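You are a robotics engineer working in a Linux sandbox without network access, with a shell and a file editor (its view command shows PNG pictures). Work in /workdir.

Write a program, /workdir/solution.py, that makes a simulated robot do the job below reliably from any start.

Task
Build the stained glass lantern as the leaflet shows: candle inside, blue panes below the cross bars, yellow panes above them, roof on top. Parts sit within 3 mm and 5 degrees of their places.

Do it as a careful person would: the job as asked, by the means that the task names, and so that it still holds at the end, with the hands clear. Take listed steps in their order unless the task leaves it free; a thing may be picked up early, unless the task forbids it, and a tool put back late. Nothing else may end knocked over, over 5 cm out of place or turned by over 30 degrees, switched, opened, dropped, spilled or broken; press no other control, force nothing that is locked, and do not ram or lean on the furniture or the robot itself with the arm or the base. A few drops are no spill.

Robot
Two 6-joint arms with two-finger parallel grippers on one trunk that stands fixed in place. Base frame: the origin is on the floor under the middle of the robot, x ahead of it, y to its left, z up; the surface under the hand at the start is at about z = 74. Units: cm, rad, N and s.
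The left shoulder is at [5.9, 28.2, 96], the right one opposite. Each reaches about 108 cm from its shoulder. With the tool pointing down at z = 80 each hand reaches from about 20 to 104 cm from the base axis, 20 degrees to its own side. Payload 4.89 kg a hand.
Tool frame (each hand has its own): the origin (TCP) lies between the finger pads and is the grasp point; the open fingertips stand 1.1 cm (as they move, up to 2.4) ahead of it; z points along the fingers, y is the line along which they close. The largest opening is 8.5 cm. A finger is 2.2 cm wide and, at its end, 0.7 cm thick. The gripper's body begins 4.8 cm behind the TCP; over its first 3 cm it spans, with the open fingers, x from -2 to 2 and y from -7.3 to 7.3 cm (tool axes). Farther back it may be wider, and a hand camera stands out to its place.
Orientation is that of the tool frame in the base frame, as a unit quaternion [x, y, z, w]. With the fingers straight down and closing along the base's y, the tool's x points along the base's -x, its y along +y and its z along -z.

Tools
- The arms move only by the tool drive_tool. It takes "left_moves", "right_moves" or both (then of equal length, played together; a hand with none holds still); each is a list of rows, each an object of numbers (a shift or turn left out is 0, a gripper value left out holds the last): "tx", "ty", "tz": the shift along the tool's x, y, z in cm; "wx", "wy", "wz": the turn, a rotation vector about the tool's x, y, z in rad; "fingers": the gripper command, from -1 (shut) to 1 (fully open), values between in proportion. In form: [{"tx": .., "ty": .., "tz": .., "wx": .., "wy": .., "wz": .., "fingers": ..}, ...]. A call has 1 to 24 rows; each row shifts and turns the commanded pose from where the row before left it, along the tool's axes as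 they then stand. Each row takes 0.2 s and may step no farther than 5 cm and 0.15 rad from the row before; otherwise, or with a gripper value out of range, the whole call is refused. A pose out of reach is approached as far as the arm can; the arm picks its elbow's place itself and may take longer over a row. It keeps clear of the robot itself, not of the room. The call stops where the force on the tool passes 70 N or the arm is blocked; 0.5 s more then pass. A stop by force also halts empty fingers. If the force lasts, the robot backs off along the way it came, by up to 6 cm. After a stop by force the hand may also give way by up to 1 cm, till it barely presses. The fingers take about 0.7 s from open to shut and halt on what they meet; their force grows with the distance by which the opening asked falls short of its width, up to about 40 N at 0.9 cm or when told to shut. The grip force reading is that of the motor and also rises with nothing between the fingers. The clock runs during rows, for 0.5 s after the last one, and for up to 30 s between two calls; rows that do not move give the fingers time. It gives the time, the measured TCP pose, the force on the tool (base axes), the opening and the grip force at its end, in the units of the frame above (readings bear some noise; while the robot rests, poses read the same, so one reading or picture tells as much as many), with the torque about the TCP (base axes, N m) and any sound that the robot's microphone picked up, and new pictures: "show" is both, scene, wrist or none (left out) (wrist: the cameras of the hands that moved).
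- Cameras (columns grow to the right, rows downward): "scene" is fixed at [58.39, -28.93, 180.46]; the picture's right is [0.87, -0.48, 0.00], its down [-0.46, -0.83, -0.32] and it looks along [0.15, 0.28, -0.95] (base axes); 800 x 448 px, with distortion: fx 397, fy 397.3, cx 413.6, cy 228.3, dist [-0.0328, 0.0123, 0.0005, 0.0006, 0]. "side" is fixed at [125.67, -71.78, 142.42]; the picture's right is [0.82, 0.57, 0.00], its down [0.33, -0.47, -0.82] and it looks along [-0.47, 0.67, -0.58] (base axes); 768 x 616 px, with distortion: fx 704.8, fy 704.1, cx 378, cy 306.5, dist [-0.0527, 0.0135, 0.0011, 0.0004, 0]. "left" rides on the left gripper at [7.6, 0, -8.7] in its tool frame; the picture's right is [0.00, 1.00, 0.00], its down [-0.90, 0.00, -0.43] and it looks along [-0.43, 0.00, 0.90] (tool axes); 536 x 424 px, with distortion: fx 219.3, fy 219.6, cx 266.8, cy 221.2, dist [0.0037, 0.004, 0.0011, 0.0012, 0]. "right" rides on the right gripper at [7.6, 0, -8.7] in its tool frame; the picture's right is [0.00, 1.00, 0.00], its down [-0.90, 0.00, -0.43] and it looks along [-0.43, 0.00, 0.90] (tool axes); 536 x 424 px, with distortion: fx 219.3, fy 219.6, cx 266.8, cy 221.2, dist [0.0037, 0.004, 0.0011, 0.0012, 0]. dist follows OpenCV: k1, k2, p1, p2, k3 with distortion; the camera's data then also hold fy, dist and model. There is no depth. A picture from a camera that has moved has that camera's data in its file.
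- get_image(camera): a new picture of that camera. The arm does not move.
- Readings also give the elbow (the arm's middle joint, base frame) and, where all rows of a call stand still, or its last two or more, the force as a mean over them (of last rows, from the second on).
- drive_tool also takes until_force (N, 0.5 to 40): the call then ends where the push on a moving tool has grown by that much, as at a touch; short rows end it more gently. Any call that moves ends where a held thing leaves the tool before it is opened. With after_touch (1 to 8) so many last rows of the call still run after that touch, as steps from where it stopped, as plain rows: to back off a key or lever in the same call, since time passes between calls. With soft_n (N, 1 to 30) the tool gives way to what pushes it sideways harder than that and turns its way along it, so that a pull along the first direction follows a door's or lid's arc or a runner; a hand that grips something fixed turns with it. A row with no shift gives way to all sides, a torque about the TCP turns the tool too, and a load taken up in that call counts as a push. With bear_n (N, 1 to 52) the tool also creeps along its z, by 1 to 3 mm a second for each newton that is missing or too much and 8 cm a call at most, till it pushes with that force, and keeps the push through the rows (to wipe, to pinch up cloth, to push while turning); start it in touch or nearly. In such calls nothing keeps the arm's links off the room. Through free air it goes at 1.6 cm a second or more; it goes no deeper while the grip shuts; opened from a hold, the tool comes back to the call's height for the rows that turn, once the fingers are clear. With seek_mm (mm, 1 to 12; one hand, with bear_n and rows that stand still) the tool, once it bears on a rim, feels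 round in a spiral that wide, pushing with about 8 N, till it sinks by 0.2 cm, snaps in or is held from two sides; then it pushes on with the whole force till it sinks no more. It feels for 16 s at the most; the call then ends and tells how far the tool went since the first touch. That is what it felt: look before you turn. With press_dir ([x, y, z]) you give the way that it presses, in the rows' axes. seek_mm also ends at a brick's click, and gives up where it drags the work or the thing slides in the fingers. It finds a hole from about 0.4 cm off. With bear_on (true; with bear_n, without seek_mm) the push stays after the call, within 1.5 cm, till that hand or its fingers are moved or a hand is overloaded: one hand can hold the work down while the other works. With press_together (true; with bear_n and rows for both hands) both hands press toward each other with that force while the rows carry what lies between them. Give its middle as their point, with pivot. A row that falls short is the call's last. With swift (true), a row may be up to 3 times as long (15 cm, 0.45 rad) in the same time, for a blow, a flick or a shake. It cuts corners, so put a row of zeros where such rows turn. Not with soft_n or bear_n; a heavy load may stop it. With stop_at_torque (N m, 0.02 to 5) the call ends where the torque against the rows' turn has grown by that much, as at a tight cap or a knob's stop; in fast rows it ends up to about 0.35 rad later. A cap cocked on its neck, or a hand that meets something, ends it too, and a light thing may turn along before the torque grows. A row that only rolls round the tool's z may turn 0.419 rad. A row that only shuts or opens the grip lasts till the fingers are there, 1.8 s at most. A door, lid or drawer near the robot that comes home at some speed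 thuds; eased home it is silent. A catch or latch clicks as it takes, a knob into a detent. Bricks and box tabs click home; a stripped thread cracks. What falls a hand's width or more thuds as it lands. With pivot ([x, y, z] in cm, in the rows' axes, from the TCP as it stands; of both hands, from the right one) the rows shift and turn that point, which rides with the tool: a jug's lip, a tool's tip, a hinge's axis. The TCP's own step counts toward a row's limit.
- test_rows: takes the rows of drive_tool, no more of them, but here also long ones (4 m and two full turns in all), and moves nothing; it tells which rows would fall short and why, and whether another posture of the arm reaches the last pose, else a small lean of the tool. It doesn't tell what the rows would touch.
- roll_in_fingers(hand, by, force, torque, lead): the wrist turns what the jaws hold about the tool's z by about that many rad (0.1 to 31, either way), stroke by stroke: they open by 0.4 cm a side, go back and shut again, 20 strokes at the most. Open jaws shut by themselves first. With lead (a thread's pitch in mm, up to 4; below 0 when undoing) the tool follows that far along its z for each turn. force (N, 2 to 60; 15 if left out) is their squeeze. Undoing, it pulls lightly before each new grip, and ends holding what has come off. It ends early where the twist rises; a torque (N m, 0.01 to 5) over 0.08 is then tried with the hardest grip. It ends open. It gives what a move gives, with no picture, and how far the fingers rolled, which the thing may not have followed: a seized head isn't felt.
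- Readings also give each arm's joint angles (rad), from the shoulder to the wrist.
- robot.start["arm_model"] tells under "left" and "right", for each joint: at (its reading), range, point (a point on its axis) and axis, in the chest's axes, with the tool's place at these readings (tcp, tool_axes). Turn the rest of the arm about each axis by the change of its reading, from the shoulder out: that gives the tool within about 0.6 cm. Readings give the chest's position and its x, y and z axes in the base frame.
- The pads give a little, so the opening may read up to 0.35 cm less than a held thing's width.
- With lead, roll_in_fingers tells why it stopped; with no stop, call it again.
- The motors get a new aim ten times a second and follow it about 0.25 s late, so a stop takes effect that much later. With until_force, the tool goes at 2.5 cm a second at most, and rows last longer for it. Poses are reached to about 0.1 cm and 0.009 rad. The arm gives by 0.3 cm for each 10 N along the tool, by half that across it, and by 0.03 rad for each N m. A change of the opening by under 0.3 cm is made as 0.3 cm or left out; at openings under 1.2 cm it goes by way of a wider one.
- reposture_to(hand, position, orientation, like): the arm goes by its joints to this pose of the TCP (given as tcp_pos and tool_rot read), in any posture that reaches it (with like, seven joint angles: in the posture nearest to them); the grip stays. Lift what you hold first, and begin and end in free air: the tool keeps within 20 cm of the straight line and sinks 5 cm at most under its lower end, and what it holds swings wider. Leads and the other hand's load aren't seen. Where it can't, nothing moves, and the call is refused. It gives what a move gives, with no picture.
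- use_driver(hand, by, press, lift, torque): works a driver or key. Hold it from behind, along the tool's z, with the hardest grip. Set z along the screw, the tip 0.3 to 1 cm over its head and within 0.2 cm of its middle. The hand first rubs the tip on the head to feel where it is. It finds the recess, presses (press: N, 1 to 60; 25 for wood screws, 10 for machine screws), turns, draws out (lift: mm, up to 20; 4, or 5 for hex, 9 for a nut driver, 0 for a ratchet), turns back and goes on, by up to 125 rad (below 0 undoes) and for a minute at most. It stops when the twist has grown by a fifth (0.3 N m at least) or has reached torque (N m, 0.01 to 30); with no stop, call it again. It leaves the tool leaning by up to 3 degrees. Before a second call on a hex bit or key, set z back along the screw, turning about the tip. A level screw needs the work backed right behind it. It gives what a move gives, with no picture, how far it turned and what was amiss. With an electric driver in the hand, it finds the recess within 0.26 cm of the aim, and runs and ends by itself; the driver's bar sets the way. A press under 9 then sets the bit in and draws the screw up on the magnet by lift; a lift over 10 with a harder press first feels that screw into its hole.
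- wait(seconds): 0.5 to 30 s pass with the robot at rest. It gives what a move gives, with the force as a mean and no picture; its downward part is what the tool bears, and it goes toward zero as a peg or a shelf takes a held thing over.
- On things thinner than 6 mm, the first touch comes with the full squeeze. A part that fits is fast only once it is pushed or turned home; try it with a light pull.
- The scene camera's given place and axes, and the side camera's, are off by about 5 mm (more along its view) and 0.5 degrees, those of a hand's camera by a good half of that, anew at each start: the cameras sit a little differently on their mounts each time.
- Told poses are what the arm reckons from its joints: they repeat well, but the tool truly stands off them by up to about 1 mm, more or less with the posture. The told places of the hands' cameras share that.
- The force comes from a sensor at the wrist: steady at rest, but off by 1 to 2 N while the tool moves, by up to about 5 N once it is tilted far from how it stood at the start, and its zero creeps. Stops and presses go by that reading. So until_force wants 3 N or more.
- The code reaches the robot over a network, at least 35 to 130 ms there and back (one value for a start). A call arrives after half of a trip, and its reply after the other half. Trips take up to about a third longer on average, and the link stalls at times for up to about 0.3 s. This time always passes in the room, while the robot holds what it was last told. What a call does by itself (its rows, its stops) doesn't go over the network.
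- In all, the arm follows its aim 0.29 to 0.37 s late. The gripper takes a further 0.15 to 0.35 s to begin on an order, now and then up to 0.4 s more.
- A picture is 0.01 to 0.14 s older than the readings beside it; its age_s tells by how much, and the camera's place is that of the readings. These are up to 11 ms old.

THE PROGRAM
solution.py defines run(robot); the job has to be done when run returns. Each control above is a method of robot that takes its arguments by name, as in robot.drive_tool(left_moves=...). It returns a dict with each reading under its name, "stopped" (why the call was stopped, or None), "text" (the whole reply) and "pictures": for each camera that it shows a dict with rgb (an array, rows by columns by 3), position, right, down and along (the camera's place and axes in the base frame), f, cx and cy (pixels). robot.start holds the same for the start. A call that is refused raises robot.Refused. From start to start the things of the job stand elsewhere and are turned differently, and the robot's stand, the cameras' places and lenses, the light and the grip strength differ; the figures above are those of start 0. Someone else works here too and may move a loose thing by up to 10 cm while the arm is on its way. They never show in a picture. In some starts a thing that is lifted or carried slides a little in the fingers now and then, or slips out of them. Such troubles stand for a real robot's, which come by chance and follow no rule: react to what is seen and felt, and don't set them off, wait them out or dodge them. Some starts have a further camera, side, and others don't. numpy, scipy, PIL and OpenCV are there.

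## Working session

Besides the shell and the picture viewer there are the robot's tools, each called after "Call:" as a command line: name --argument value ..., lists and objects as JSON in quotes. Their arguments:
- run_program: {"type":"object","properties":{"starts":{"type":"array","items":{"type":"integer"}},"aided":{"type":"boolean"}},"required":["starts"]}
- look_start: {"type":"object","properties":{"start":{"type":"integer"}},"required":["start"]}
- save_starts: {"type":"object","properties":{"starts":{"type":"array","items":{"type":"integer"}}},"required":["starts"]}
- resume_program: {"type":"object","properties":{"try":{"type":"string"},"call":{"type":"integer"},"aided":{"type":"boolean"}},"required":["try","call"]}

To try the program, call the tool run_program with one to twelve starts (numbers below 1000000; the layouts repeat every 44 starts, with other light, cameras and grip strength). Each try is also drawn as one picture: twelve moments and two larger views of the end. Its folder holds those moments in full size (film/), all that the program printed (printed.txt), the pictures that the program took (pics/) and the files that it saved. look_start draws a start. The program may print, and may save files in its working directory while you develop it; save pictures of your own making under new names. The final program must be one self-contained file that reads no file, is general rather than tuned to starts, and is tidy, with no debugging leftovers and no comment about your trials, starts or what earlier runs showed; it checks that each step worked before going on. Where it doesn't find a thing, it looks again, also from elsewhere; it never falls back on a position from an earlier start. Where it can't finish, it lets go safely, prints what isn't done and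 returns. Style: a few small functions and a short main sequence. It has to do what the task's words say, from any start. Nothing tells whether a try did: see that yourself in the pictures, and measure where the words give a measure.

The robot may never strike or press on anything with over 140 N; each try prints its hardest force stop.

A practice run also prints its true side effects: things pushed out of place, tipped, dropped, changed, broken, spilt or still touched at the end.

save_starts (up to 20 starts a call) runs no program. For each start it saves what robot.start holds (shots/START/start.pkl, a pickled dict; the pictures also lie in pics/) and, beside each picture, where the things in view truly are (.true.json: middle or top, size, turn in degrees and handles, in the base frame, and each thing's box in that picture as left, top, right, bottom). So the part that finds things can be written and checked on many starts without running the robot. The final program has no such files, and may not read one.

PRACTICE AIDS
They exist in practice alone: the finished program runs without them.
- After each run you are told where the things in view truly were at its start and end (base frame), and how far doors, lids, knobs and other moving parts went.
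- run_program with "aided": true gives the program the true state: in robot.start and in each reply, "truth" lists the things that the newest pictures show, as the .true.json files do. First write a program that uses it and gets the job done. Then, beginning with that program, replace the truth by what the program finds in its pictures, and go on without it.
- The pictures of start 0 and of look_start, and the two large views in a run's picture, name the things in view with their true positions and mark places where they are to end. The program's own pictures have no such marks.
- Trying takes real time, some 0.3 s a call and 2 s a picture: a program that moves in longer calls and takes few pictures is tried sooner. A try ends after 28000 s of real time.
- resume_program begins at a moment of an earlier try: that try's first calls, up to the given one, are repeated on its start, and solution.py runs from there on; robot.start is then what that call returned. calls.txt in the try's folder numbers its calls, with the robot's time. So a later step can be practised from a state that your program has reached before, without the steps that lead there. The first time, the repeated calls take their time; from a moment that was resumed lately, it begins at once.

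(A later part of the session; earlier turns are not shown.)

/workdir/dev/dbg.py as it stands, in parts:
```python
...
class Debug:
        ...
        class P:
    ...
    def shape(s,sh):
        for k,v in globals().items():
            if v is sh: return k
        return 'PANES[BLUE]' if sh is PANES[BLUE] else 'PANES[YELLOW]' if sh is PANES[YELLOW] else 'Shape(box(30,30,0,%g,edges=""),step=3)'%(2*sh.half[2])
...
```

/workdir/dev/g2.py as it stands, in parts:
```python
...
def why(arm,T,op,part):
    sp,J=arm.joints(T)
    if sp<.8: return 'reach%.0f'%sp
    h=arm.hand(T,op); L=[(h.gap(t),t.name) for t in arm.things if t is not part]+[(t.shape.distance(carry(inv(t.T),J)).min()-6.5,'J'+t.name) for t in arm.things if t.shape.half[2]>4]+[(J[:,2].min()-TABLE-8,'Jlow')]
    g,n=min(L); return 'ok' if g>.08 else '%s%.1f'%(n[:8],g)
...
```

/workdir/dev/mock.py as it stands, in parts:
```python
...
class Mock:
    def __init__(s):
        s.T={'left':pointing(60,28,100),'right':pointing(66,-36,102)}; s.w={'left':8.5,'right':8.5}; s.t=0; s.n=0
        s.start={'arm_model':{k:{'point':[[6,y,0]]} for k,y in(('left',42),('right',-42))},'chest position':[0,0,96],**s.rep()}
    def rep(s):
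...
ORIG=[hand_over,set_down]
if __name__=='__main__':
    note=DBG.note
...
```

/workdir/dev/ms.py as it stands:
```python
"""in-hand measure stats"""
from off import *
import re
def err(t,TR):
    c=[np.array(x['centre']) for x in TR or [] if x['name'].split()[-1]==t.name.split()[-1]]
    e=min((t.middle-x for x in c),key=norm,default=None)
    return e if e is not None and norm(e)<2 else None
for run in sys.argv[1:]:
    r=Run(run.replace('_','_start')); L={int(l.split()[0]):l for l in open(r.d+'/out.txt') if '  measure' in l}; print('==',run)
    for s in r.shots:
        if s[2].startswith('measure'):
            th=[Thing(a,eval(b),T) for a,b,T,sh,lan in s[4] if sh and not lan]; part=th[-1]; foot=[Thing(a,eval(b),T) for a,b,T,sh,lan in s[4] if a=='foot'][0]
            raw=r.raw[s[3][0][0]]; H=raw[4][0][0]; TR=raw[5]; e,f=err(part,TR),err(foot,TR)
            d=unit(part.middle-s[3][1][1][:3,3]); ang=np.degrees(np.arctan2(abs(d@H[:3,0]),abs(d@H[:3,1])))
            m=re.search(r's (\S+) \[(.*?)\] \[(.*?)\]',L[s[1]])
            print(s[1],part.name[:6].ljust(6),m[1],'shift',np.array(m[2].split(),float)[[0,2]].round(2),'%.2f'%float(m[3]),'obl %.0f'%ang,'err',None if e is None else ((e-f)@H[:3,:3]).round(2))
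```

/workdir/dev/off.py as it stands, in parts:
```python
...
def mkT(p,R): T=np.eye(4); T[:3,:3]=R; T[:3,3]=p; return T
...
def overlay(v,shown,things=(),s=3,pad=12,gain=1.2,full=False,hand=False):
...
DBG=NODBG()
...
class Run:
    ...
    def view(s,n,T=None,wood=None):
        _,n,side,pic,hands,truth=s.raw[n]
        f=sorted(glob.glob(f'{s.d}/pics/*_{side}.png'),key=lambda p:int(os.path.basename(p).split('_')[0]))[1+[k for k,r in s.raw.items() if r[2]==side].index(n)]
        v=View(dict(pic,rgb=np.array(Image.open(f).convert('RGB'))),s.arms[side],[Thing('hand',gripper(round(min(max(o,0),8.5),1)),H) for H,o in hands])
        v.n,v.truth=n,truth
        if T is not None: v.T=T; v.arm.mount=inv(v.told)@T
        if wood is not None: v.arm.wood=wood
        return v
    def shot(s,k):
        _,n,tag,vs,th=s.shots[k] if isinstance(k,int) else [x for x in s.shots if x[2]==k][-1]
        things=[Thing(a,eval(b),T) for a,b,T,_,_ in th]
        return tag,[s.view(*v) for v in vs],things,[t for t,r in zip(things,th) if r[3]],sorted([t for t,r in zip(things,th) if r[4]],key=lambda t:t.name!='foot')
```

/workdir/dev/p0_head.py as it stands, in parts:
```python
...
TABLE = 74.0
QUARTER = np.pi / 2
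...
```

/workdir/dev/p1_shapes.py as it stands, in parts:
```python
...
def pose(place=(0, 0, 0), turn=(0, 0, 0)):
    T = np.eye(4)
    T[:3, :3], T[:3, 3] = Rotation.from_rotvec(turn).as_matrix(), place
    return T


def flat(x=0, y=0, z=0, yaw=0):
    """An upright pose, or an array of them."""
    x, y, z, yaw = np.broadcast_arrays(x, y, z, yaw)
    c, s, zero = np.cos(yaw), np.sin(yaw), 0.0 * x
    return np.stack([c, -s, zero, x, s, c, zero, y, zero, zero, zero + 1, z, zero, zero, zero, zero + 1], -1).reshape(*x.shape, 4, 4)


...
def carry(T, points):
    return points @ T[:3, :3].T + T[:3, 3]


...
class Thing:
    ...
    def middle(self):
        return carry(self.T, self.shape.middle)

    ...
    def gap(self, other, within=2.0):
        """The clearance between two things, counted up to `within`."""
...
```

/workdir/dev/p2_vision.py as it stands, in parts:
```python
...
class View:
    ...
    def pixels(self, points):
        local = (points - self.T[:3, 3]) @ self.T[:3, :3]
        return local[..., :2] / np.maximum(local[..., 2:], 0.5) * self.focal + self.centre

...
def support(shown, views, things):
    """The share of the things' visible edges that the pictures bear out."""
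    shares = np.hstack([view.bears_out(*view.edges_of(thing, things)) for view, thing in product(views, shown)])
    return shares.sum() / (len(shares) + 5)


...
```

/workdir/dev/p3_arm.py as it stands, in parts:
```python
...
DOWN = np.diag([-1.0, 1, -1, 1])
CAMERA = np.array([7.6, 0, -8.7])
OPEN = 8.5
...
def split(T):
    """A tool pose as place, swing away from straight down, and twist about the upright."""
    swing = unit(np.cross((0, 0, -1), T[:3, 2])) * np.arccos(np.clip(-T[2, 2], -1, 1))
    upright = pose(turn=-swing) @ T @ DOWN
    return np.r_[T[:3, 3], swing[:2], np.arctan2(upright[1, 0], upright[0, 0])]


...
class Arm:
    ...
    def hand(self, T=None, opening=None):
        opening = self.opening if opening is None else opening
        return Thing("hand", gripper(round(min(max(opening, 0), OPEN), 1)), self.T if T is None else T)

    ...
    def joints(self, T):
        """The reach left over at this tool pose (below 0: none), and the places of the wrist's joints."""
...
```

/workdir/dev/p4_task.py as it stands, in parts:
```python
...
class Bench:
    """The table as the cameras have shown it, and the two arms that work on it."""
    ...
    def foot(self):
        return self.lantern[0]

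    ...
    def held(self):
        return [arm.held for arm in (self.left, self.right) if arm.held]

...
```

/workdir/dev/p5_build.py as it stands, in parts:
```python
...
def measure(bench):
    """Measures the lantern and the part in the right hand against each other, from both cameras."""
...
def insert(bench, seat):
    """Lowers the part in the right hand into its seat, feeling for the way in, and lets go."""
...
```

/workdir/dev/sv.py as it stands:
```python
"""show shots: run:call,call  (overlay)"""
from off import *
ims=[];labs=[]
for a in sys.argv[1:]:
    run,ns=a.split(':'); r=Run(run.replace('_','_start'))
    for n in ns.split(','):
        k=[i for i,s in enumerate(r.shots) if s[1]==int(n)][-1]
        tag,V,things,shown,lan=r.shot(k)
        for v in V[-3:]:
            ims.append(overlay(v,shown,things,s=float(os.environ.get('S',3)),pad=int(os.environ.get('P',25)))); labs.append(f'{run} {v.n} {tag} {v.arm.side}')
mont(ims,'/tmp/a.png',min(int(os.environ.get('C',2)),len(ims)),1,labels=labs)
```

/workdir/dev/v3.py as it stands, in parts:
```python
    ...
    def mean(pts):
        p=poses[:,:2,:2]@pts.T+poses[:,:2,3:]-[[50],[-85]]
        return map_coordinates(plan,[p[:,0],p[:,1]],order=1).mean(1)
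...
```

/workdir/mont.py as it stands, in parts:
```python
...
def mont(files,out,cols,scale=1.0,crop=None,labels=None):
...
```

```bash
cd /workdir/dev; python ms.py 012_0 012_3 012_4 012_7 012_9 012_15 012_17 | sed 's/shift//; s/err//; s/\[ */[/g' | tr -s ' '
```

```text
== 012_0
62 sleeve 0.61 [-0.02 -0.01] -0.00 obl 20 [0.05 0.01 -0.04]
86 candle 0.54 [0.07 -0.04] -0.01 obl 9 [0.09 0.01 -0.06]
110 post 0.56 [0.07 0.01] -0.00 obl 24 [0.03 0.05 -0.03]
133 post 0.57 [-0.03 -0.02] 0.00 obl 29 [-0.02 0.02 0.04]
158 post 0.58 [-0.01 -0. ] 0.01 obl 1 [0.08 0.07 -0.01]
184 post 0.58 [-0. 0.03] -0.01 obl 4 [0.06 -0.01 0.05]
207 blue p 0.45 [0.14 -0.15] 0.00 obl 54 None
244 blue p 0.64 [0.29 -0.18] 0.00 obl 14 [0.09 -0.01 -0.1 ]
284 blue p 0.53 [0.22 -0.09] 0.02 obl 18 [0.03 -0.03 -0.08]
323 blue p 0.43 [0.49 -0.1 ] 0.00 obl 67 [0.33 -0.06 -0. ]
338 blue p 0.56 [0.02 -0.02] -0.00 obl 67 [0.23 -0.05 -0.04]
368 cross 0.25 [0.05 -0.06] 0.00 obl 54 None
393 cross 0.39 [-0.01 -0.05] 0.01 obl 17 [-0.02 0.01 -0.1 ]
420 cross 0.40 [0.07 -0.02] 0.00 obl 22 [0.07 0. -0.05]
457 cross 0.25 [0.15 -0.16] 0.04 obl 65 [0.15 -0.07 -0.21]
486 yellow 0.38 [0.22 -0.04] -0.01 obl 54 None
511 yellow 0.63 [0.15 -0.07] 0.00 obl 18 [0.02 0.02 -0.06]
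535 yellow 0.50 [0.14 -0.11] -0.01 obl 21 [0.07 0.05 -0.13]
559 yellow 0.34 [0.44 0.08] -0.03 obl 63 [0.33 -0.06 0.08]
574 yellow 0.50 [-0.03 -0.02] 0.00 obl 62 [0.26 -0.09 0.08]
== 012_3
46 sleeve 0.40 [0.01 -0.05] -0.01 obl 14 [0.02 -0.01 0. ]
70 candle 0.48 [-0.06 0.03] -0.01 obl 2 [-0.03 -0.07 0.06]
96 post 0.48 [0.09 -0. ] -0.00 obl 5 [-0.01 -0.06 -0.03]
122 post 0.57 [0.05 -0.03] 0.00 obl 6 [0.09 -0.08 0. ]
149 post 0.50 [-0.42 -0.48] -0.00 obl 6 [-0.48 -0.06 -0.48]
171 post 0.57 [0.02 0. ] 0.01 obl 4 [-0.44 0.04 -0.44]
195 post 0.58 [0.02 0.02] 0.01 obl 4 [-0.46 0.02 -0.43]
213 post 0.56 [-0.04 0.04] 0.01 obl 4 [-0.43 0.03 -0.39]
256 post 0.53 [0.06 -0.03] -0.00 obl 4 [-0.42 -0.01 -0.43]
281 post 0.54 [0.02 0.04] 0.00 obl 4 [-0.43 -0.03 -0.32]
306 post 0.55 [-0.02 0.05] 0.01 obl 4 [-0.46 0.05 -0.32]
327 post 0.57 [0.03 0.01] 0.00 obl 3 [-0.43 0.03 -0.35]
363 post 0.54 [-0.03 -0. ] 0.00 obl 6 [0.14 -0.06 -0.02]
386 blue p 0.61 [-0.1 -0.1] 0.01 obl 1 None
428 blue p 0.36 [0.35 -0.16] -0.08 obl 75 [0.02 -0.16 -0.27]
469 blue p 0.42 [0.05 0.53] -0.07 obl 49 [-0.02 -0.09 0.08]
507 blue p 0.53 [0.03 0.26] -0.01 obl 4 [0.14 -0.04 -0.05]
534 cross 0.32 [0. -0.2] 0.01 obl 1 None
561 cross 0.23 [-0.02 -0.07] 0.01 obl 74 [0.02 -0.15 -0.03]
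586 cross 0.15 [-0. 0.03] -0.00 obl 50 [0.2 -0.15 -0.02]
611 cross 0.37 [-0.1 -0.05] 0.00 obl 1 [0.09 -0.08 -0.01]
635 yellow 0.61 [-0.07 -0.06] -0.00 obl 1 None
659 yellow 0.31 [-0.08 -0.02] 0.00 obl 61 [-0. -0.07 0.04]
684 yellow 0.42 [-0.01 0.04] 0.01 obl 51 [-0.02 -0.09 0.02]
709 yellow 0.47 [-0.06 -0.03] 0.01 obl 1 [0.08 -0.09 -0.06]
== 012_4
46 sleeve 0.54 [-0.01 0.02] -0.00 obl 27 [-0.02 -0. -0.03]
69 candle 0.53 [-0. -0.04] -0.01 obl 1 [0.07 0.01 -0.01]
95 post 0.49 [0.04 0.02] -0.01 obl 7 [0.09 0.07 0.01]
120 post 0.55 [-0.03 -0.03] -0.00 obl 23 [0. 0.03 -0.01]
145 post 0.49 [0.05 -0.01] -0.00 obl 8 [-0.02 0.04 -0. ]
169 post 0.57 [-0.06 -0.02] 0.00 obl 24 [0.01 0.02 -0.02]
193 blue p 0.55 [0.12 -0.05] -0.00 obl 58 None
219 blue p 0.60 [-0.01 -0.02] 0.01 obl 15 [0.05 0. -0.08]
247 blue p 0.53 [0.05 -0.01] -0.00 obl 19 [0.03 -0.04 -0. ]
== 012_7
62 sleeve 0.54 [0. -0.] -0.00 obl 3 [-0. -0.03 -0.02]
86 candle 0.46 [-0.02 0. ] -0.01 obl 16 [-0. 0.02 -0.02]
110 post 0.48 [0.02 -0.08] -0.00 obl 10 [-0.02 0.02 -0.08]
135 post 0.51 [-0. -0.06] 0.00 obl 24 [-0.04 0.05 -0.09]
158 post 0.52 [0.08 -0.04] 0.00 obl 8 [-0.04 0.01 -0.02]
184 post 0.58 [0.04 0.04] -0.01 obl 2 [-0.06 -0.02 0.04]
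222 blue p 0.45 [0.09 -0.09] 0.01 obl 49 None
259 blue p 0.58 [0.16 -0.05] -0.00 obl 1 [-0.05 0.01 -0.1 ]
307 blue p 0.55 [0.08 -0.04] 0.01 obl 28 [0.04 -0.02 -0.01]
== 012_9
62 sleeve 0.49 [0.03 0.01] -0.00 obl 1 [-0.04 0.03 -0.04]
85 candle 0.57 [0.01 0. ] -0.01 obl 2 [0. 0.08 -0. ]
111 post 0.51 [0.02 0.01] -0.00 obl 11 [0.02 0.09 0. ]
135 post 0.54 [-0.04 -0.02] 0.00 obl 13 [-0.08 0.17 -0.05]
159 post 0.52 [0.04 -0.06] -0.00 obl 10 [0.01 0.07 -0.09]
182 post 0.57 [-0.01 -0.08] 0.00 obl 1 [-0.02 0. -0.09]
206 blue p 0.46 [0.06 -0.04] 0.00 obl 44 None
== 012_15
62 sleeve 0.45 [0.04 0.01] 0.01 obl 3 [0.03 0. -0.02]
85 candle 0.50 [0.07 0.04] 0.00 obl 10 [0.03 -0.01 0.05]
109 post 0.58 [-0.04 0. ] -0.00 obl 4 [-0. -0.01 0.04]
134 post 0.50 [0.01 0.02] -0.00 obl 4 [-0. -0.04 0.03]
157 post 0.57 [0.05 -0.02] 0.00 obl 3 [0.04 0. -0.08]
180 post 0.51 [0. 0.01] 0.00 obl 6 [0.05 -0.03 0.05]
277 blue p 0.49 [0.23 -0.16] -0.01 obl 62 None
316 blue p 0.62 [0.02 -0.11] 0.01 obl 7 [0.02 -0.06 -0.08]
372 blue p 0.61 [-0.02 -0.11] 0.01 obl 9 [0. -0.01 -0.04]
430 blue p 0.54 [0.29 -0.33] -0.03 obl 72 [0.01 0.01 -0.23]
457 cross 0.27 [0.03 -0.05] 0.01 obl 63 None
482 cross 0.36 [-0.04 -0.01] -0.00 obl 9 [0.04 -0.07 -0.05]
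552 cross 0.36 [0.02 0.01] 0.00 obl 12 [-0.04 -0.04 -0.06]
588 cross 0.34 [0.09 0.02] 0.00 obl 60 [-0.04 0.01 -0. ]
614 yellow 0.40 [-0. -0.1] -0.01 obl 63 None
638 yellow 0.63 [-0.04 -0.04] 0.00 obl 2 [-0.03 -0.05 -0.05]
661 yellow 0.65 [-0.07 -0.05] 0.00 obl 2 [0.02 0.02 -0.08]
696 yellow 0.55 [-0.01 -0.05] 0.00 obl 71 [-0.17 0.02 0.02]
== 012_17
62 sleeve 0.55 [0.02 0.01] -0.00 obl 3 [0.01 -0.01 -0. ]
91 candle 0.50 [-0. -0.01] -0.00 obl 2 [0.1 0.02 -0.01]
153 post 0.47 [0.08 0.06] -0.00 obl 6 [0.02 0.12 -0.02]
177 post 0.54 [-0.01 -0.01] -0.00 obl 8 [-0.04 0.06 -0.04]
200 post 0.52 [0.05 0.04] -0.00 obl 7 [0.05 0.01 0.08]
```

```bash
cd /workdir/dev; cat > w1.py <<'EOF'
from mock import *
def load(run,n):
    r=Run(run.replace('_','_start')); k=[i for i,s in enumerate(r.shots) if s[1]==n][-1]
    tag,V,things,shown,lan=r.shot(k); b=Bench(Mock()); b.things+=things; b.lantern=lan; b.racks=[[t] for t in things if t.name=='tray']
    v=V[0]; v.arm.side
    for arm,h in zip((b.right,b.left)[::1 if v.arm.side=='right' else -1],r.raw[v.n][4]): arm.T=arm.aim=h[0]; arm.opening=h[1]; arm.robot.T[arm.side]=h[0]; arm.robot.w[arm.side]=h[1]
    return b,V,shown
def why(arm,T,op):
    sp,J=arm.joints(T)
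    if sp<0: return 'reach%.0f'%sp
    h=arm.hand(T,op); L=[(h.gap(t),t.name) for t in arm.things]+[(t.shape.distance(carry(inv(t.T),J)).min()-6.5,'J'+t.name) for t in arm.things if t.shape.half[2]>4]+[(J[:,2].min()-TABLE-8,'Jlow'),(h.bottom-TABLE,'low')]
    L+=[(h.gap(arm.other.hand(),4.5)-2.5,'other'),(norm(J[:,None]-arm.other.joints(arm.other.T)[1],axis=2).min()-14,'JJ')]
    g,n=min(L); return 'ok' if g>1.9 else '%s%.1f'%(n[:6],g)
if __name__=='__main__':
  for run,n in (('012_0',323),('012_3',428),('012_15',430)):
    b,V,shown=load(run,n); part=shown[-1]; print(run,b.right.T[:3,3],split(b.right.T)[3:],'left',split(b.left.T))
    point=np.r_[(part.middle[:2]+b.foot.middle[:2])/2,TABLE+13.8]
    for bearing in np.arange(1.8,3.3,.2):
        row=[]
        for rise,distance,roll in product((0.55,0.75),(20,26),(0,np.pi)):
            T = flat(*point, bearing + np.pi) @ pose(turn=(0, rise - QUARTER, 0)) @ DOWN @ pose(turn=(0, 0, np.pi - roll))
            T = T @ pose((0, 0, -distance), (0, 0.2, 0)) @ pose(-CAMERA)
            row.append(why(b.left,T,OPEN))
        print('%.1f'%bearing,row)
EOF
python w1.py
```

```text
012_0 [ 77.52 -12.47  97.75] [ 0.124 -0.013  1.491] left [74.81  -1.83  88.23  -1.111 -0.512  2.001]
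1.8 ['ok', 'other-1.4', 'ok', 'other1.4', 'ok', 'other-2.9', 'ok', 'other-0.6']
2.0 ['ok', 'other-2.1', 'ok', 'other0.5', 'ok', 'other-3.6', 'ok', 'other-1.2']
2.2 ['reach-1', 'other-2.4', 'ok', 'other-0.4', 'other1.8', 'other-4.4', 'ok', 'other-2.2']
2.4 ['reach-1', 'other-2.9', 'reach-1', 'other-1.5', 'reach-1', 'other-4.4', 'reach-1', 'other-3.5']
2.6 ['reach-1', 'other-3.1', 'reach-1', 'other-1.5', 'reach-1', 'other-4.0', 'reach-1', 'other-3.8']
2.8 ['reach-1', 'other-3.4', 'reach-1', 'other-1.3', 'reach-1', 'other-4.9', 'reach-1', 'other-3.5']
3.0 ['reach-1', 'other-3.6', 'reach-1', 'other-1.5', 'reach-1', 'JJ-5.6', 'reach-1', 'JJ-3.0']
3.2 ['reach-1', 'other-3.8', 'reach-1', 'other-1.3', 'reach-1', 'JJ-8.2', 'reach-1', 'JJ-5.4']
012_3 [ 82.21 -14.6   97.84] [-0.109 -0.027 -1.314] left [74.29  -1.68  90.24  -1.114 -0.511  2.003]
1.8 ['ok', 'other-3.3', 'ok', 'other-2.0', 'other-0.3', 'other-4.4', 'ok', 'other-4.1']
2.0 ['ok', 'other-2.6', 'ok', 'other-1.5', 'other0.2', 'other-4.0', 'ok', 'other-3.9']
2.2 ['reach-1', 'other-2.0', 'reach-1', 'other-0.9', 'other1.5', 'other-4.0', 'ok', 'other-3.6']
2.4 ['reach-1', 'other-1.6', 'reach-1', 'other0.1', 'reach-1', 'other-2.8', 'reach-1', 'other-2.3']
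2.6 ['reach-1', 'other-0.2', 'reach-1', 'other1.3', 'reach-1', 'JJ-2.4', 'reach-1', 'other-0.7']
2.8 ['reach-1', 'other0.4', 'reach-1', 'ok', 'reach-1', 'JJ-2.9', 'reach-1', 'other0.4']
3.0 ['reach-1', 'other0.5', 'reach-1', 'ok', 'reach-1', 'JJ-2.9', 'reach-1', 'other0.6']
3.2 ['reach-1', 'other0.4', 'reach-1', 'ok', 'reach-1', 'JJ-2.5', 'reach-1', 'other-0.1']
012_15 [ 77.25 -11.97  97.88] [-0.127  0.004 -1.541] left [73.02   1.52  90.23  -1.111 -0.507  2.002]
1.8 ['ok', 'other-4.0', 'ok', 'other-2.3', 'other-1.1', 'other-5.7', 'other1.3', 'other-4.1']
2.0 ['other1.4', 'other-4.7', 'ok', 'other-2.2', 'other-1.2', 'other-4.9', 'other0.9', 'other-4.1']
2.2 ['reach-1', 'other-4.1', 'ok', 'other-2.2', 'other-1.3', 'other-5.2', 'other1.0', 'other-3.9']
2.4 ['reach-1', 'other-3.3', 'reach-1', 'other-2.4', 'reach-1', 'other-5.4', 'reach-1', 'other-4.2']
2.6 ['reach-1', 'other-3.4', 'reach-1', 'other-1.7', 'reach-1', 'other-5.2', 'reach-1', 'other-4.0']
2.8 ['reach-1', 'other-3.6', 'reach-1', 'other-1.6', 'reach-1', 'JJ-6.8', 'reach-1', 'JJ-4.1']
3.0 ['reach-1', 'other-3.6', 'reach-1', 'other-1.3', 'reach-1', 'JJ-8.2', 'reach-1', 'JJ-5.4']
3.2 ['reach-1', 'other-3.6', 'reach-1', 'other-1.4', 'reach-1', 'JJ-8.3', 'reach-1', 'JJ-5.4']
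```

```bash
cd /workdir/dev; cat > rm.py <<'EOF'
"""replay measure on recorded views: run[:n,n]"""
import off; from mock import *
def err(t,TR):
    c=[np.array(x['centre']) for x in TR or [] if x['name'].split()[-1]==t.name.split()[-1]]
    e=min((t.middle-x for x in c),key=norm,default=None)
    return e if e is not None and norm(e)<2 else None
def mounts(r):
    sv={v[0]:v for v in [s for s in r.shots if s[2]=='survey'][0][3]}
    return {r.raw[n][2]:inv(mkT(r.raw[n][3]['position'],Rotation.from_matrix(np.transpose([r.raw[n][3][k] for k in('right','down','along')])).as_matrix()))@sv[n][1] for n in sv}
def setup(r,k):
    name=r.shots[k][2][8:]; V=r.shot(k)[1]; M=mounts(r)
    tag,_,things,shown,lan=r.shot(k-1); assert tag=='locate foot'
    b=Bench(Mock()); b.things+=things; b.lantern=lan; b.racks=[[t] for t in things if t.name=='tray']
    for v in V: v.arm.mount=M[v.arm.side]; v.T=v.told@v.arm.mount
    b.right.look=lambda:V[0]; b.left.look=lambda:V[1]; b.right.T=b.right.aim=V[0].hands[0].T; b.right.width=b.right.opening=r.raw[V[0].n][4][0][1]
    b.right.held=min((t for t in things if t.name==name and t not in lan),key=lambda t:norm(t.middle-b.right.T[:3,3])); b.right.hold=inv(b.right.T)@b.right.held.T
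    return b,V,b.right.held
if __name__=='__main__':
    DBG.verbose=bool(os.environ.get('V')); E=[]
    for a in sys.argv[1:]:
        run,*ns=a.split(':'); r=Run(run.replace('_','_start')); print('==',run)
        for k,s in enumerate(r.shots):
            if s[2].startswith('measure') and s[2]!='measure roof' and (not ns or str(s[1]) in ns[0].split(',')):
                b,V,part=setup(r,k); before=part.middle
                try: measure(b)
                except Setback as e: print('SETBACK',e)
                e,f=err(part,V[0].truth),err(b.foot,V[0].truth); R=b.right.T[:3,:3]
                if e is not None:
                    x=((e-f)@R).round(2); E.append(x)
                    if ns or abs(x).max()>.15: print(s[1],part.name,'shift',((part.middle-before)@R).round(2),'err',x)
    print(len(E),'rms',np.sqrt((np.array(E)**2).mean(0)))
EOF
cat > /tmp/t.py <<'EOF'
import sys; sys.path.insert(0,'/workdir/dev')
from rm import *
r=Run('012_start3'); k=[i for i,s in enumerate(r.shots) if s[1]==149][-1]
b,V,part=setup(r,k); before=part.T; H=b.right.T
of=off.fit
def f(fitted,views,plays,things,radii=(3,2,1.5,1.5)):
    s=(part.T[:3,3]-before[:3,3])@H[:3,:3]
    of(fitted,views,plays,things,radii)
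    if fitted==[part]: print(s.round(2),'->',((part.T[:3,3]-before[:3,3])@H[:3,:3]).round(2),((part.middle-carry(before,part.shape.middle))@H[:3,:3]).round(2),[round(support([part],[v],things),2) for v in views])
off.fit=f; off.measure(b)
part.T=before; print([round(support([part],[v],b.things),2) for v in V])
mont([overlay(v,[part],b.things,s=5) for v in V],'/tmp/a.png',2,1)
EOF
python /tmp/t.py
```

```text
    best_fit [0.541 0.501 0.297 0.321 0.319]
  locate foot s 0.54 0.54 at [ 78.58 -15.65  75.6 ] moved [-0. -0. -0.] 0.000 None
    best_fit [0.424 0.221 0.384 0.382 0.322]
  side s 0.42 [-0.045  0.047  0.122]
[0. 0. 0.] -> [0.03 0.03 0.01] [0.07 0.02 0.01] [np.float64(0.56), np.float64(0.43)]
[-0.09  0.   -0.  ] -> [-0.04  0.03  0.02] [0.11 0.02 0.02] [np.float64(0.57), np.float64(0.46)]
[-0.57  0.    0.32] -> [-0.52  0.04  0.31] [-0.41  0.02  0.31] [np.float64(0.54), np.float64(0.48)]
[0.25 0.   0.16] -> [0.34 0.03 0.15] [0.15 0.02 0.15] [np.float64(0.49), np.float64(0.36)]
[-0.09  0.    0.32] -> [-0.05  0.03  0.29] [0.1  0.02 0.29] [np.float64(0.55), np.float64(0.44)]
[-0.48  0.   -0.  ] -> [-0.46  0.03  0.01] [-0.45  0.02  0.01] [np.float64(0.53), np.float64(0.52)]
[-0.48  0.    0.64] -> [-0.46  0.04  0.65] [-0.45  0.02  0.65] [np.float64(0.53), np.float64(0.49)]
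[-0.48  0.   -0.48] -> [-0.46  0.03 -0.49] [-0.45  0.02 -0.49] [np.float64(0.54), np.float64(0.54)]
[-0.48  0.    0.96] -> [-0.45  0.04  0.94] [-0.45  0.03  0.94] [np.float64(0.53), np.float64(0.48)]
    best_fit [0.497 0.476 0.477 0.387 0.456 0.491 0.475 0.504 0.467]
  measure post s 0.50 [-0.42   0.02  -0.485] [-0.004] None None
[np.float64(0.58), np.float64(0.33)]
```

View /tmp/a.png

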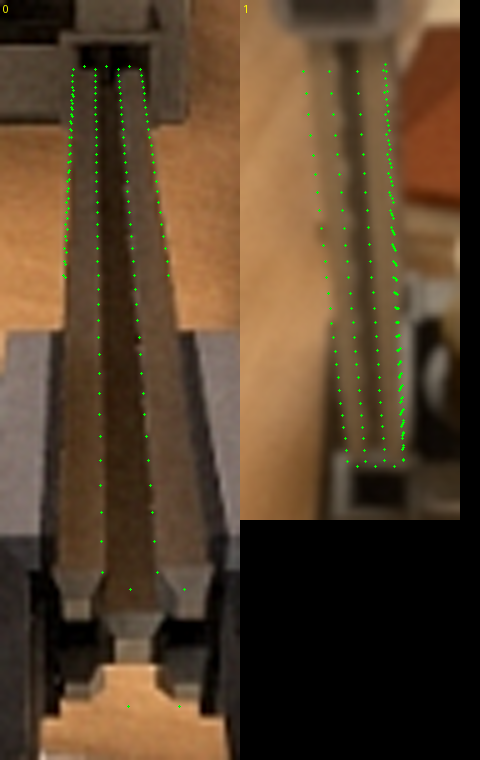

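```bash
cd /workdir/runs; awk '$1>=50 && $1<=92' 012_start26/out.txt | grep -v 'best_fit' | cut -c1-260; echo; awk '$1>=100 && $1<=142' 012_start17/out.txt | grep -v 'best_fit\|cross bar' | cut -c1-260
```

```text
50 97s c28    grip right 5.8 -> 5.8 F [ 0.3  0.  -0.2]
52 100s c29   locate sleeve s 0.66 0.66 at [ 72.14 -25.36  76.  ] moved [ 0.091 -0.002  0.   ] 0.000 [ERR [ 0.136  0.044 -0.   ]]
53 102s c29    settle miss [-0.066  0.036  0.027] 0
54 104s c29    drive r [ 72.09 -25.32  78.  ] miss [-0.046  0.036 -0.073] F [-0.4  0.1  0.2] w 5.8 
55 106s c29    grip right 0 -> 3.93 F [-0.4  0.2  0.3]
58 112s c29    drive r [ 80.79 -10.75  82.1 ] miss [-0.188  0.079  0.   ] F [ 0.1 -0.3 -0.3] w 0.0 STOP stopped in row 5 (right hand): the held thing left the tool; the commanded pose is now the measured one
58 112s c29 SETBACK the sleeve slipped out of the right hand
61 118s c29    grip right 8.5 -> 8.52 F [ 0.  -0.3 -0.2]
80 140s c30 tray 0.26 0.67 [ 79.2 -33.6]
80 140s c30 tray 0.22 0.52 [77.2 12.4]
80 140s c31   locate roof s 0.58 0.58 at [ 83.11 -26.77  77.75] moved [-0.044 -0.022 -0.   ] -0.006 
80 140s c31 sweep roof [0.506 0.071 0.044] [[ 83.11 -26.77  77.75]]
80 140s c31 slots [[0.232 0.241 0.203 0.262]]
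80 140s c32 slots [[0.    0.    0.    0.    0.516 0.522 0.374 0.424]
80 140s c35   locate foot s 0.47 0.47 at [ 80.93 -10.87  75.6 ] moved [0.03  0.024 0.   ] -0.004 [ERR [0.027 0.027 0.   ]]
80 140s c35 sweep foot [0.256 0.065 0.038] [[ 80.93 -10.87  75.6 ]]
82 149s c35   locate foot s 0.61 0.61 at [ 81.03 -10.85  75.6 ] moved [0.1 0.  0. ] -0.001 [ERR [0.126 0.048 0.   ]]
84 152s c36   locate foot s 0.59 0.59 at [ 81.02 -10.82  75.6 ] moved [0.004 0.028 0.   ] 0.001 [ERR [0.123 0.076 0.   ]]
86 156s c36   locate foot s 0.58 0.58 at [ 81.02 -10.81  75.6 ] moved [ 0.    0.01 -0.  ] -0.000 [ERR [0.122 0.085 0.   ]]
86 156s c36   locate foot s 0.58 0.58 at [ 81.02 -10.83  75.6 ] moved [-0.001 -0.016  0.   ] -0.000 [ERR [0.124 0.07  0.   ]]
86 156s c37   locate sleeve s 0.21 0.21 at [ 79.08 -18.57  75.4 ] moved [-0.022 -0.003  0.   ] 0.000 [ERR [-0.019 -0.071 -1.   ]]
86 156s c37 sweep sleeve [0.22 0.19] [[ 79.08 -18.57  75.4 ]]
86 156s c40   locate candle s 0.59 0.59 at [ 72.58 -32.78  77.8 ] moved [-0.065  0.05  -0.   ] -0.000 [ERR [ 0.083  0.019 -0.   ]]
86 156s c40 sweep candle [0.335 0.116 0.112] [[ 72.58 -32.78  77.8 ]]
86 156s c40 sweep post [] []
86 156s c40 sweep blue pane [] []
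86 156s c40 sweep yellow pane [] []
86 156s c42   locate cross bar s 0.45 0.45 at [79.66  3.11 75.1 ] moved [-0.064  0.044 -0.   ] 0.007 [ERR [ 0.059  0.013 -0.   ]]
86 156s c43   locate cross bar s 0.39 0.39 at [74.44  3.15 75.1 ] moved [-0.029  0.013 -0.   ] 0.008 [ERR [ 0.04   0.049 -0.   ]]
86 156s c43   locate cross bar s 0.47 0.47 at [84.87  3.12 75.1 ] moved [-0.061  0.084 -0.   ] 0.008 [ERR [ 0.07   0.017 -0.   ]]
86 156s c44   locate cross bar s 0.32 0.32 at [69.22  3.09 75.1 ] moved [ 0.212 -0.018 -0.   ] 0.001 
86 156s c44 sweep cross bar [0.352 0.327 0.3   0.298 0.174 0.127] [[79.66  3.11 75.1 ] [74.44  3.15 75.1 ] [84.87  3.12 75.1 ] [69.22  3.09 75.1 ]]
87 165s c44 install sleeve [ 79.08 -18.57  75.4 ] to [0.  0.  2.6]
88 167s c44    grip right 5.8 -> 5.8 F [-0.2 -0.4  0. ]
90 172s c44   locate sleeve s 0.18 0.18 at [ 79.1  -18.58  75.4 ] moved [ 0.017 -0.007  0.   ] -0.000 [ERR [-0.004 -0.081 -1.   ]]
90 172s c44 SETBACK the sleeve is not where it was

101 186s c31    drive l [54.89 25.43 99.85] miss [-0.201 -0.089 -0.15 ] F [-0.6 -0.2 -0.7] w 8.51 
101 186s c31 install post [ 71.05 -43.51  82.1 ] to [-3.8 -3.8  0.8]
104 193s c31    grip right 3.2 -> 3.2 F [-0.2 -0.1  0.6]
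105 193s c32   locate post s 0.54 0.56 at [ 71.06 -43.45  82.1 ] moved [0.015 0.059 0.   ] 0.003 [ERR [0.064 0.051 0.   ]]
106 195s c32    settle miss [ 0.016 -0.041  0.08 ] 0
107 198s c32    drive r [ 71.06 -43.46  87.94] miss [-0.004 -0.011  0.04 ] F [ 0.4 -0.1  1.2] w 3.2 
108 199s c32    grip right 0 -> 1.41 F [0.2 0.2 0.9]
110 203s c32    drive r [ 76.67 -31.25  94.18] miss [-1.41 -2.93 -0.78] F [ 0.2 -0.1  0.4] w 0.0 STOP stopped in row 5 (right hand): the held thing left the tool; the commanded pose is now the measured one
110 203s c32 SETBACK the post slipped out of the right hand
113 210s c32    grip right 8.5 -> 8.51 F [ 0.2 -0.5  0.8]
117 214s c32    drive l [ 71.79  20.08 102.56] miss [-0.21  0.08  0.06] F [-0.7 -1.2 -0.8] w 8.51 
119 216s c32    drive l [ 82.82  18.13 102.59] miss [-0.18  0.13  0.09] F [-0.4  0.  -0.8] w 8.51 
121 217s c32    drive l [ 76.84   4.12 102.53] miss [-0.16  0.12  0.03] F [ 0.6 -0.3 -1.3] w 8.51 
123 220s c32    drive l [ 58.81  29.97 102.32] miss [-0.19 -0.03 -0.18] F [-0.4 -0.4 -0.8] w 8.51 
132 229s c33 tray 0.23 0.64 [ 77.2 -39.6]
132 229s c33 tray 0.24 0.58 [76.8  7.6]
132 229s c34   locate roof s 0.60 0.60 at [ 81.14 -32.59  77.75] moved [ 0.038  0.01  -0.   ] -0.001 
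132 229s c34 sweep roof [0.502 0.069 0.037] [[ 81.14 -32.59  77.75]]
132 229s c34 slots [[0.213 0.008 0.228 0.254]]
132 229s c35 slots [[0.    0.    0.    0.    0.518 0.488 0.41  0.404]
132 229s c39   locate foot s 0.40 0.40 at [ 82.84 -16.18  75.6 ] moved [-0.011  0.066  0.   ] 0.018 [ERR [-0.06  -0.079  0.   ]]
132 229s c39 sweep foot [0.312 0.08  0.039] [[ 82.84 -16.18  75.6 ]]
134 238s c39   locate foot s 0.53 0.55 at [ 82.89 -16.02  75.6 ] moved [ 0.167 -0.02  -0.   ] -0.000 [ERR [-0.006  0.08  -0.   ]]
136 241s c39   locate foot s 0.59 0.60 at [ 82.9  -16.03  75.6 ] moved [-0.012 -0.01   0.   ] -0.001 [ERR [ 0.001  0.066 -0.   ]]
138 245s c40   locate foot s 0.59 0.59 at [ 82.92 -16.07  75.6 ] moved [-0.027 -0.023 -0.   ] 0.001 [ERR [ 0.018  0.035 -0.   ]]
138 245s c40   locate foot s 0.55 0.56 at [ 82.91 -16.04  75.6 ] moved [ 0.021  0.016 -0.   ] 0.000 [ERR [ 0.007  0.059 -0.   ]]
138 245s c41 sweep sleeve [] []
138 245s c41 sweep candle [] []
138 245s c47   locate post s 0.33 0.33 at [ 68.48 -26.56  75.3 ] moved [-0.039 -0.     0.041] 0.002 [ERR [ 0.577 -0.363 -0.299]]
138 245s c47 sweep post [0.298 0.223 0.213] [[ 68.48 -26.56  75.3 ]]
138 245s c48 sweep blue pane [] []
138 245s c48 sweep yellow pane [] []
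139 258s c52    drive l [54.78 25.44 99.79] miss [-0.176 -0.063 -0.21 ] F [ 0.4 -0.4 -0.8] w 8.51 
139 258s c52 install post [ 71.06 -50.32  82.1 ] to [-3.8 -3.8  0.8]
140 260s c52    grip right 3.2 -> 3.2 F [ 0.5 -0.2  0.1]
```

```bash
cd /workdir/runs; awk '$1>=208 && $1<=250' 012_start17/out.txt | grep -v 'best_fit\|cross bar\|drive' | cut -c1-200; echo;  awk '$1>=492 && $1<=532' 012_start15/out.txt | grep -v 'best_fit\|drive' | cut -c1-230
```

```text
208 389s c60   pressed post left 0.09 4 [0.9 0.  2.2] [ERR [0.054 0.017 0.   ]]
210 390s c60   seated post [ERR [0.054 0.017 0.   ]]
213 397s c61 install post [ 68.48 -26.56  75.3 ] by left 1
214 399s c61    grip left 2.8 -> 2.85 F [-1.  -0.3 -0.8]
216 402s c61   locate post s 0.17 0.21 at [ 67.45 -25.94  75.3 ] moved [-1.06  0.   -0.42] -0.008 [ERR [-0.446  0.259 -0.299]]
216 402s c61 SETBACK the post is not where it was
219 410s c61    grip right 8.5 -> 8.51 F [ 1.2 -0.4  0.2]
224 416s c61    grip left 8.5 -> 8.51 F [-0.1  0.1 -0.7]
239 433s c62 tray 0.25 0.65 [ 77.2 -39.2]
239 433s c62 tray 0.21 0.47 [76.8  7.6]
239 433s c63   locate roof s 0.58 0.58 at [ 81.11 -32.54  77.75] moved [ 0.009 -0.038 -0.   ] -0.003 
239 433s c63 sweep roof [0.5   0.051] [[ 81.11 -32.54  77.75]]
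239 433s c63 slots [[0.015 0.02  0.02  0.011]]
239 433s c63 slots [[0.    0.    0.    0.    0.529 0.439 0.383 0.368]
239 433s c68   locate foot s 0.45 0.45 at [ 82.84 -16.09  75.6 ] moved [-0.027  0.017 -0.   ] 0.003 [ERR [-0.056  0.013 -0.   ]]
241 442s c69   locate foot s 0.46 0.46 at [ 82.87 -15.98  75.6 ] moved [ 0.107 -0.006  0.   ] 0.002 [ERR [-0.028  0.116 -0.   ]]
244 447s c70   locate foot s 0.55 0.55 at [ 82.91 -16.03  75.6 ] moved [-0.04  -0.049  0.   ] -0.001 [ERR [ 0.012  0.067 -0.   ]]
247 452s c70   locate foot s 0.49 0.50 at [ 82.9  -16.05  75.6 ] moved [-0.015  0.007 -0.   ] -0.004 [ERR [ 0.002  0.053 -0.   ]]
247 452s c71   locate foot s 0.48 0.48 at [ 82.9  -16.03  75.6 ] moved [0.014 0.002 0.   ] 0.003 [ERR [ 0.003  0.067 -0.   ]]
247 452s c72 sweep sleeve [] []
247 452s c72 sweep candle [] []
247 452s c77   locate post s 0.31 0.35 at [ 66.53 -31.01  75.3 ] moved [-0.963  0.    -0.962] -0.024 
247 452s c77 sweep post [0.304 0.222 0.191] [[ 66.53 -31.01  75.3 ]]
247 452s c77 sweep blue pane [] []
247 452s c77 sweep yellow pane [] []
250 468s c81 SETBACK no hand can bring a post
250 468s c82 SETBACK no hand can bring a post
250 468s c82 SETBACK no hand can bring a post
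250 468s c82 SETBACK no hand can bring a post
250 468s c83 SETBACK no hand can bring a post
250 468s c83 SETBACK no hand can bring a post
250 468s c83 END

493 957s c71  restage cross bar [89.57 -2.8  74.5 ] by right to [83.94  2.55 74.6 ] [3.14]
496 965s c72    grip right 8.1 -> 8.13 F [1.  0.4 1.8]
497 965s c72   locate cross bar s 0.24 0.28 at [90.74 -2.25 74.5 ] moved [-1.11 -0.67 -0.  ] 0.123 
497 965s c72 SETBACK the cross bar is not where it was
501 973s c73    grip right 8.5 -> 8.52 F [0.8 0.2 1. ]
520 989s c73 tray 0.29 0.66 [ 86.8 -34.4]
520 989s c74 tray 0.21 0.29 [86.8 12.4]
520 989s c74   locate roof s 0.49 0.49 at [ 91.   -27.5   77.75] moved [ 0.044 -0.099 -0.   ] -0.012 
520 989s c74 sweep roof [0.451 0.047 0.032] [[ 91.   -27.5   77.75]]
520 989s c75 slots [[0.008 0.004 0.    0.009]]
520 989s c76 slots [[0.    0.    0.    0.    0.    0.    0.    0.   ]
520 989s c84   locate foot s 0.44 0.43 at [ 81.09 -12.09  75.6 ] moved [-0.048 -0.019 -0.   ] 0.005 [ERR [-0.009  0.009  0.   ]]
522 1003s c85   locate foot s 0.44 0.43 at [ 81.13 -12.04  75.6 ] moved [0.042 0.053 0.   ] 0.002 [ERR [0.031 0.064 0.   ]]
524 1007s c86   locate foot s 0.43 0.40 at [ 81.16 -12.06  75.6 ] moved [ 0.029 -0.02   0.   ] -0.004 [ERR [0.061 0.045 0.   ]]
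526 1010s c87   locate foot s 0.43 0.41 at [ 81.2  -12.02  75.6 ] moved [0.036 0.03  0.   ] 0.006 [ERR [0.097 0.076 0.   ]]
526 1010s c89   locate foot s 0.42 0.40 at [ 81.16 -12.03  75.6 ] moved [-0.034 -0.003 -0.   ] -0.007 [ERR [0.063 0.072 0.   ]]
526 1010s c89 sweep sleeve [] []
526 1010s c89 sweep candle [] []
526 1010s c89 sweep post [] []
526 1010s c89 sweep blue pane [] []
526 1010s c89 sweep yellow pane [] []
526 1010s c92   locate cross bar s 0.47 0.47 at [83.8  -3.36 74.5 ] moved [0.137 0.015 0.   ] 0.009 [ERR [0.002 0.036 0.   ]]
526 1010s c92   locate cross bar s 0.49 0.49 at [89.57  3.14 75.1 ] moved [0.06  0.068 0.   ] 0.004 [ERR [-0.028  0.044  0.   ]]
526 1010s c92 sweep cross bar [0.4   0.314 0.087 0.083] [[83.8  -3.36 74.5 ] [89.57  3.14 75.1 ]]
527 1018s c93  restage cross bar [83.8  -3.36 74.5 ] by right to [82.34  0.98 74.6 ] [3.14]
528 1021s c93    grip right 8.1 -> 8.13 F [1.1 0.3 1.5]
531 1028s c94   locate cross bar s 0.46 0.46 at [83.84 -3.3  74.5 ] moved [-0.032 -0.068 -0.   ] 0.002 [ERR [0.041 0.1   0.   ]]
532 1029s c94    settle miss [-0.099 -0.006 -0.01 ] 0
```

```bash
cd /workdir/dev; S=3 P=60 C=3 python sv.py 012_26:90 012_17:216 012_15:497; python - <<'EOF'
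from off import *
r=Run('012_start26'); print([x for x in r.view(90).truth if 'sleeve' in x['name']])
r=Run('012_start17'); print([x for x in r.view(216).truth if 'post' in x['name'] and x['centre'][2]<78])
EOF
```

```text
[{'name': 'candle sleeve', 'centre': [79.1, -18.5, 76.4], 'size': [4.0, 4.0, 2.8], 'yaw': 151.0, 'tilt': 61, 'foot_top_z': [73.4, 79.4]}]
[{'name': 'corner post', 'centre': [67.9, -26.2, 75.6], 'size': [1.4, 1.4, 15.0], 'yaw': -16.0, 'tilt': 90, 'foot_top_z': [74.9, 76.3]}]
```

View /tmp/a.png

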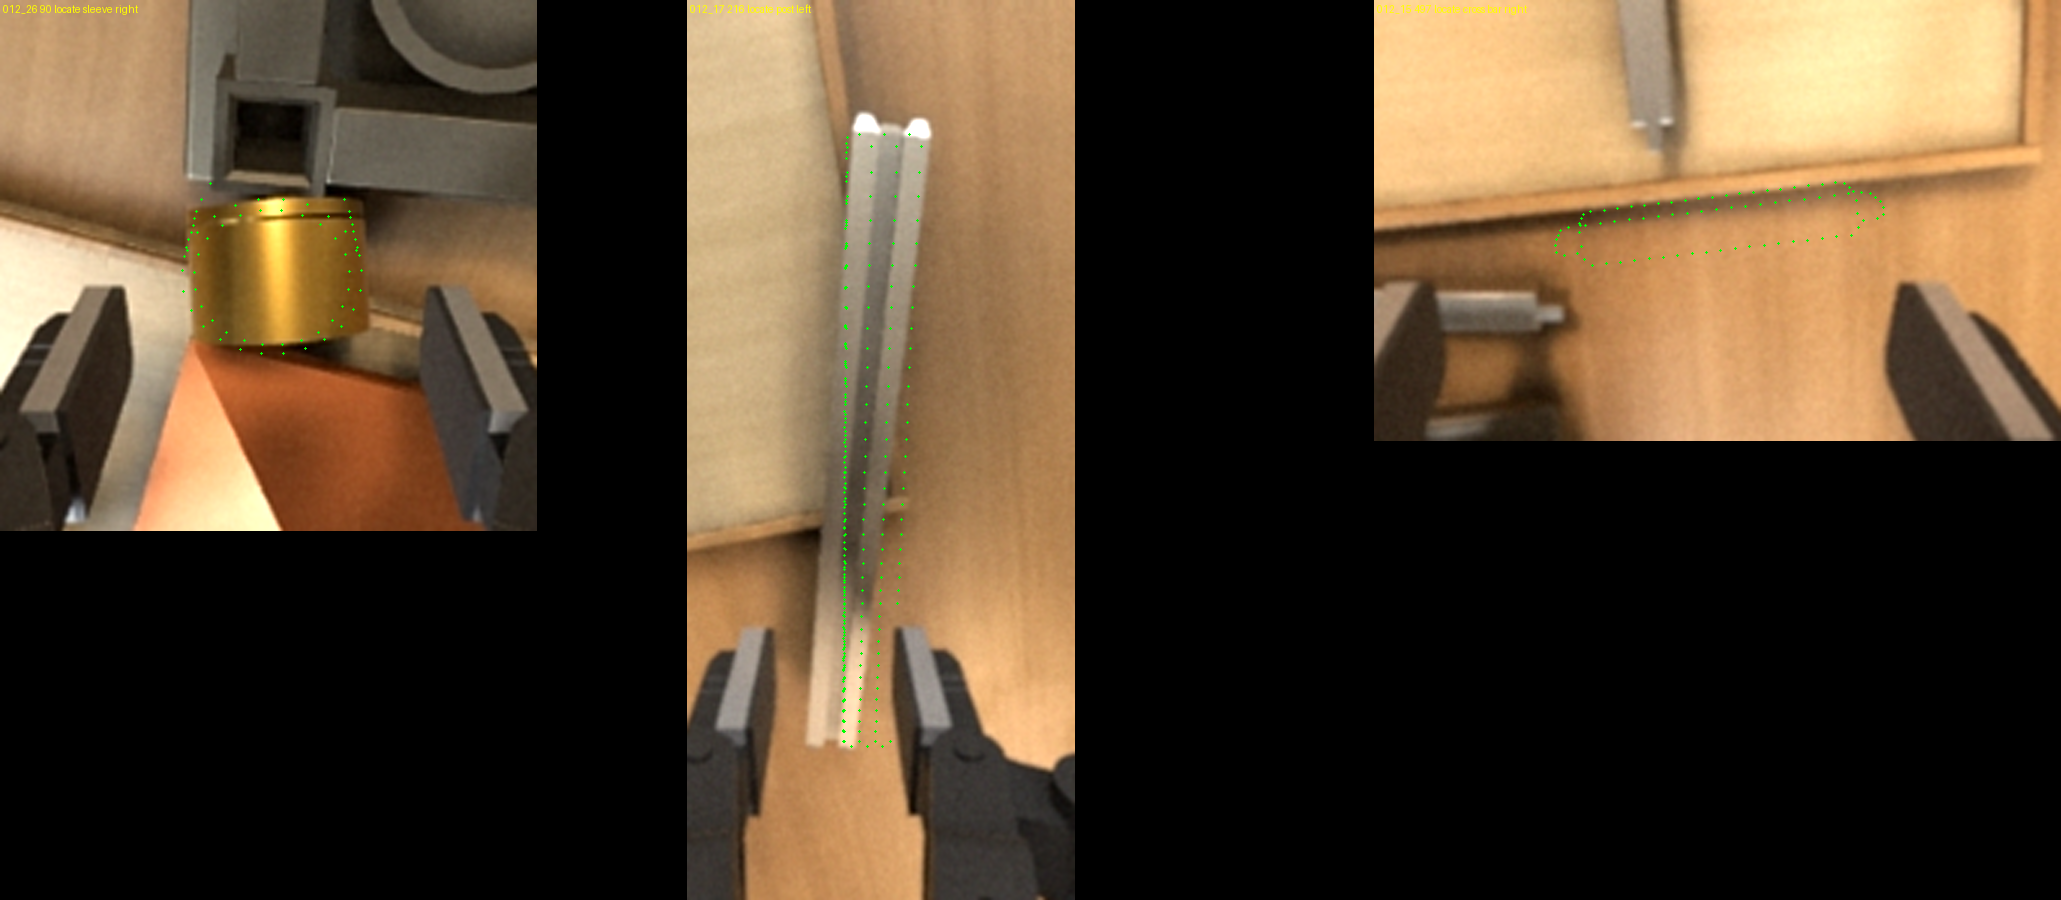

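```bash
cd /workdir/dev; cat > /tmp/t.py <<'EOF'
import sys; sys.path.insert(0,'/workdir/dev')
from off import *
def crop(v,pts,s,pad=10):
    uv=v.pixels(pts); lo=np.maximum(0,uv.min(0)-pad).astype(int); hi=np.minimum(v.size,uv.max(0)+pad).astype(int)
    return np.clip(cv2.resize(v.rgb[lo[1]:hi[1],lo[0]:hi[0]],None,fx=s,fy=s,interpolation=cv2.INTER_CUBIC)*1.15,0,255).astype(np.uint8)
ims=[]
r=Run('012_start0')
for n,k in ((244,1),(393,1),(110,0),(86,1),(62,1)):
    tag,V,things,shown,lan=r.shot([i for i,s in enumerate(r.shots) if s[1]==n][-1]); p=shown[-1]; P=p.shape.points
    if p.name=='post': P=P[P[:,2]>13]
    ims.append(crop(V[k],carry(p.T,P),6))
tag,V,things,shown,lan=r.shot([i for i,s in enumerate(r.shots) if s[1]==148][-1]); p=shown[0]; P=p.shape.points; ims.append(crop(V[0],carry(p.T,P[P[:,2]>13.5]),7))
r=Run('012_start17'); v=r.view(216); tag,V,things,shown,lan=r.shot([i for i,s in enumerate(r.shots) if s[1]==216][-1]); p=shown[0]; P=p.shape.points
ims+=[crop(V[0],carry(p.T,P[P[:,2]>13.5]),8,16),crop(V[0],carry(p.T,P[P[:,2]<1.5]),8,16)]
mont(ims,'/tmp/a.png',4,1)
EOF
python /tmp/t.py
```

```text
(no output)
```

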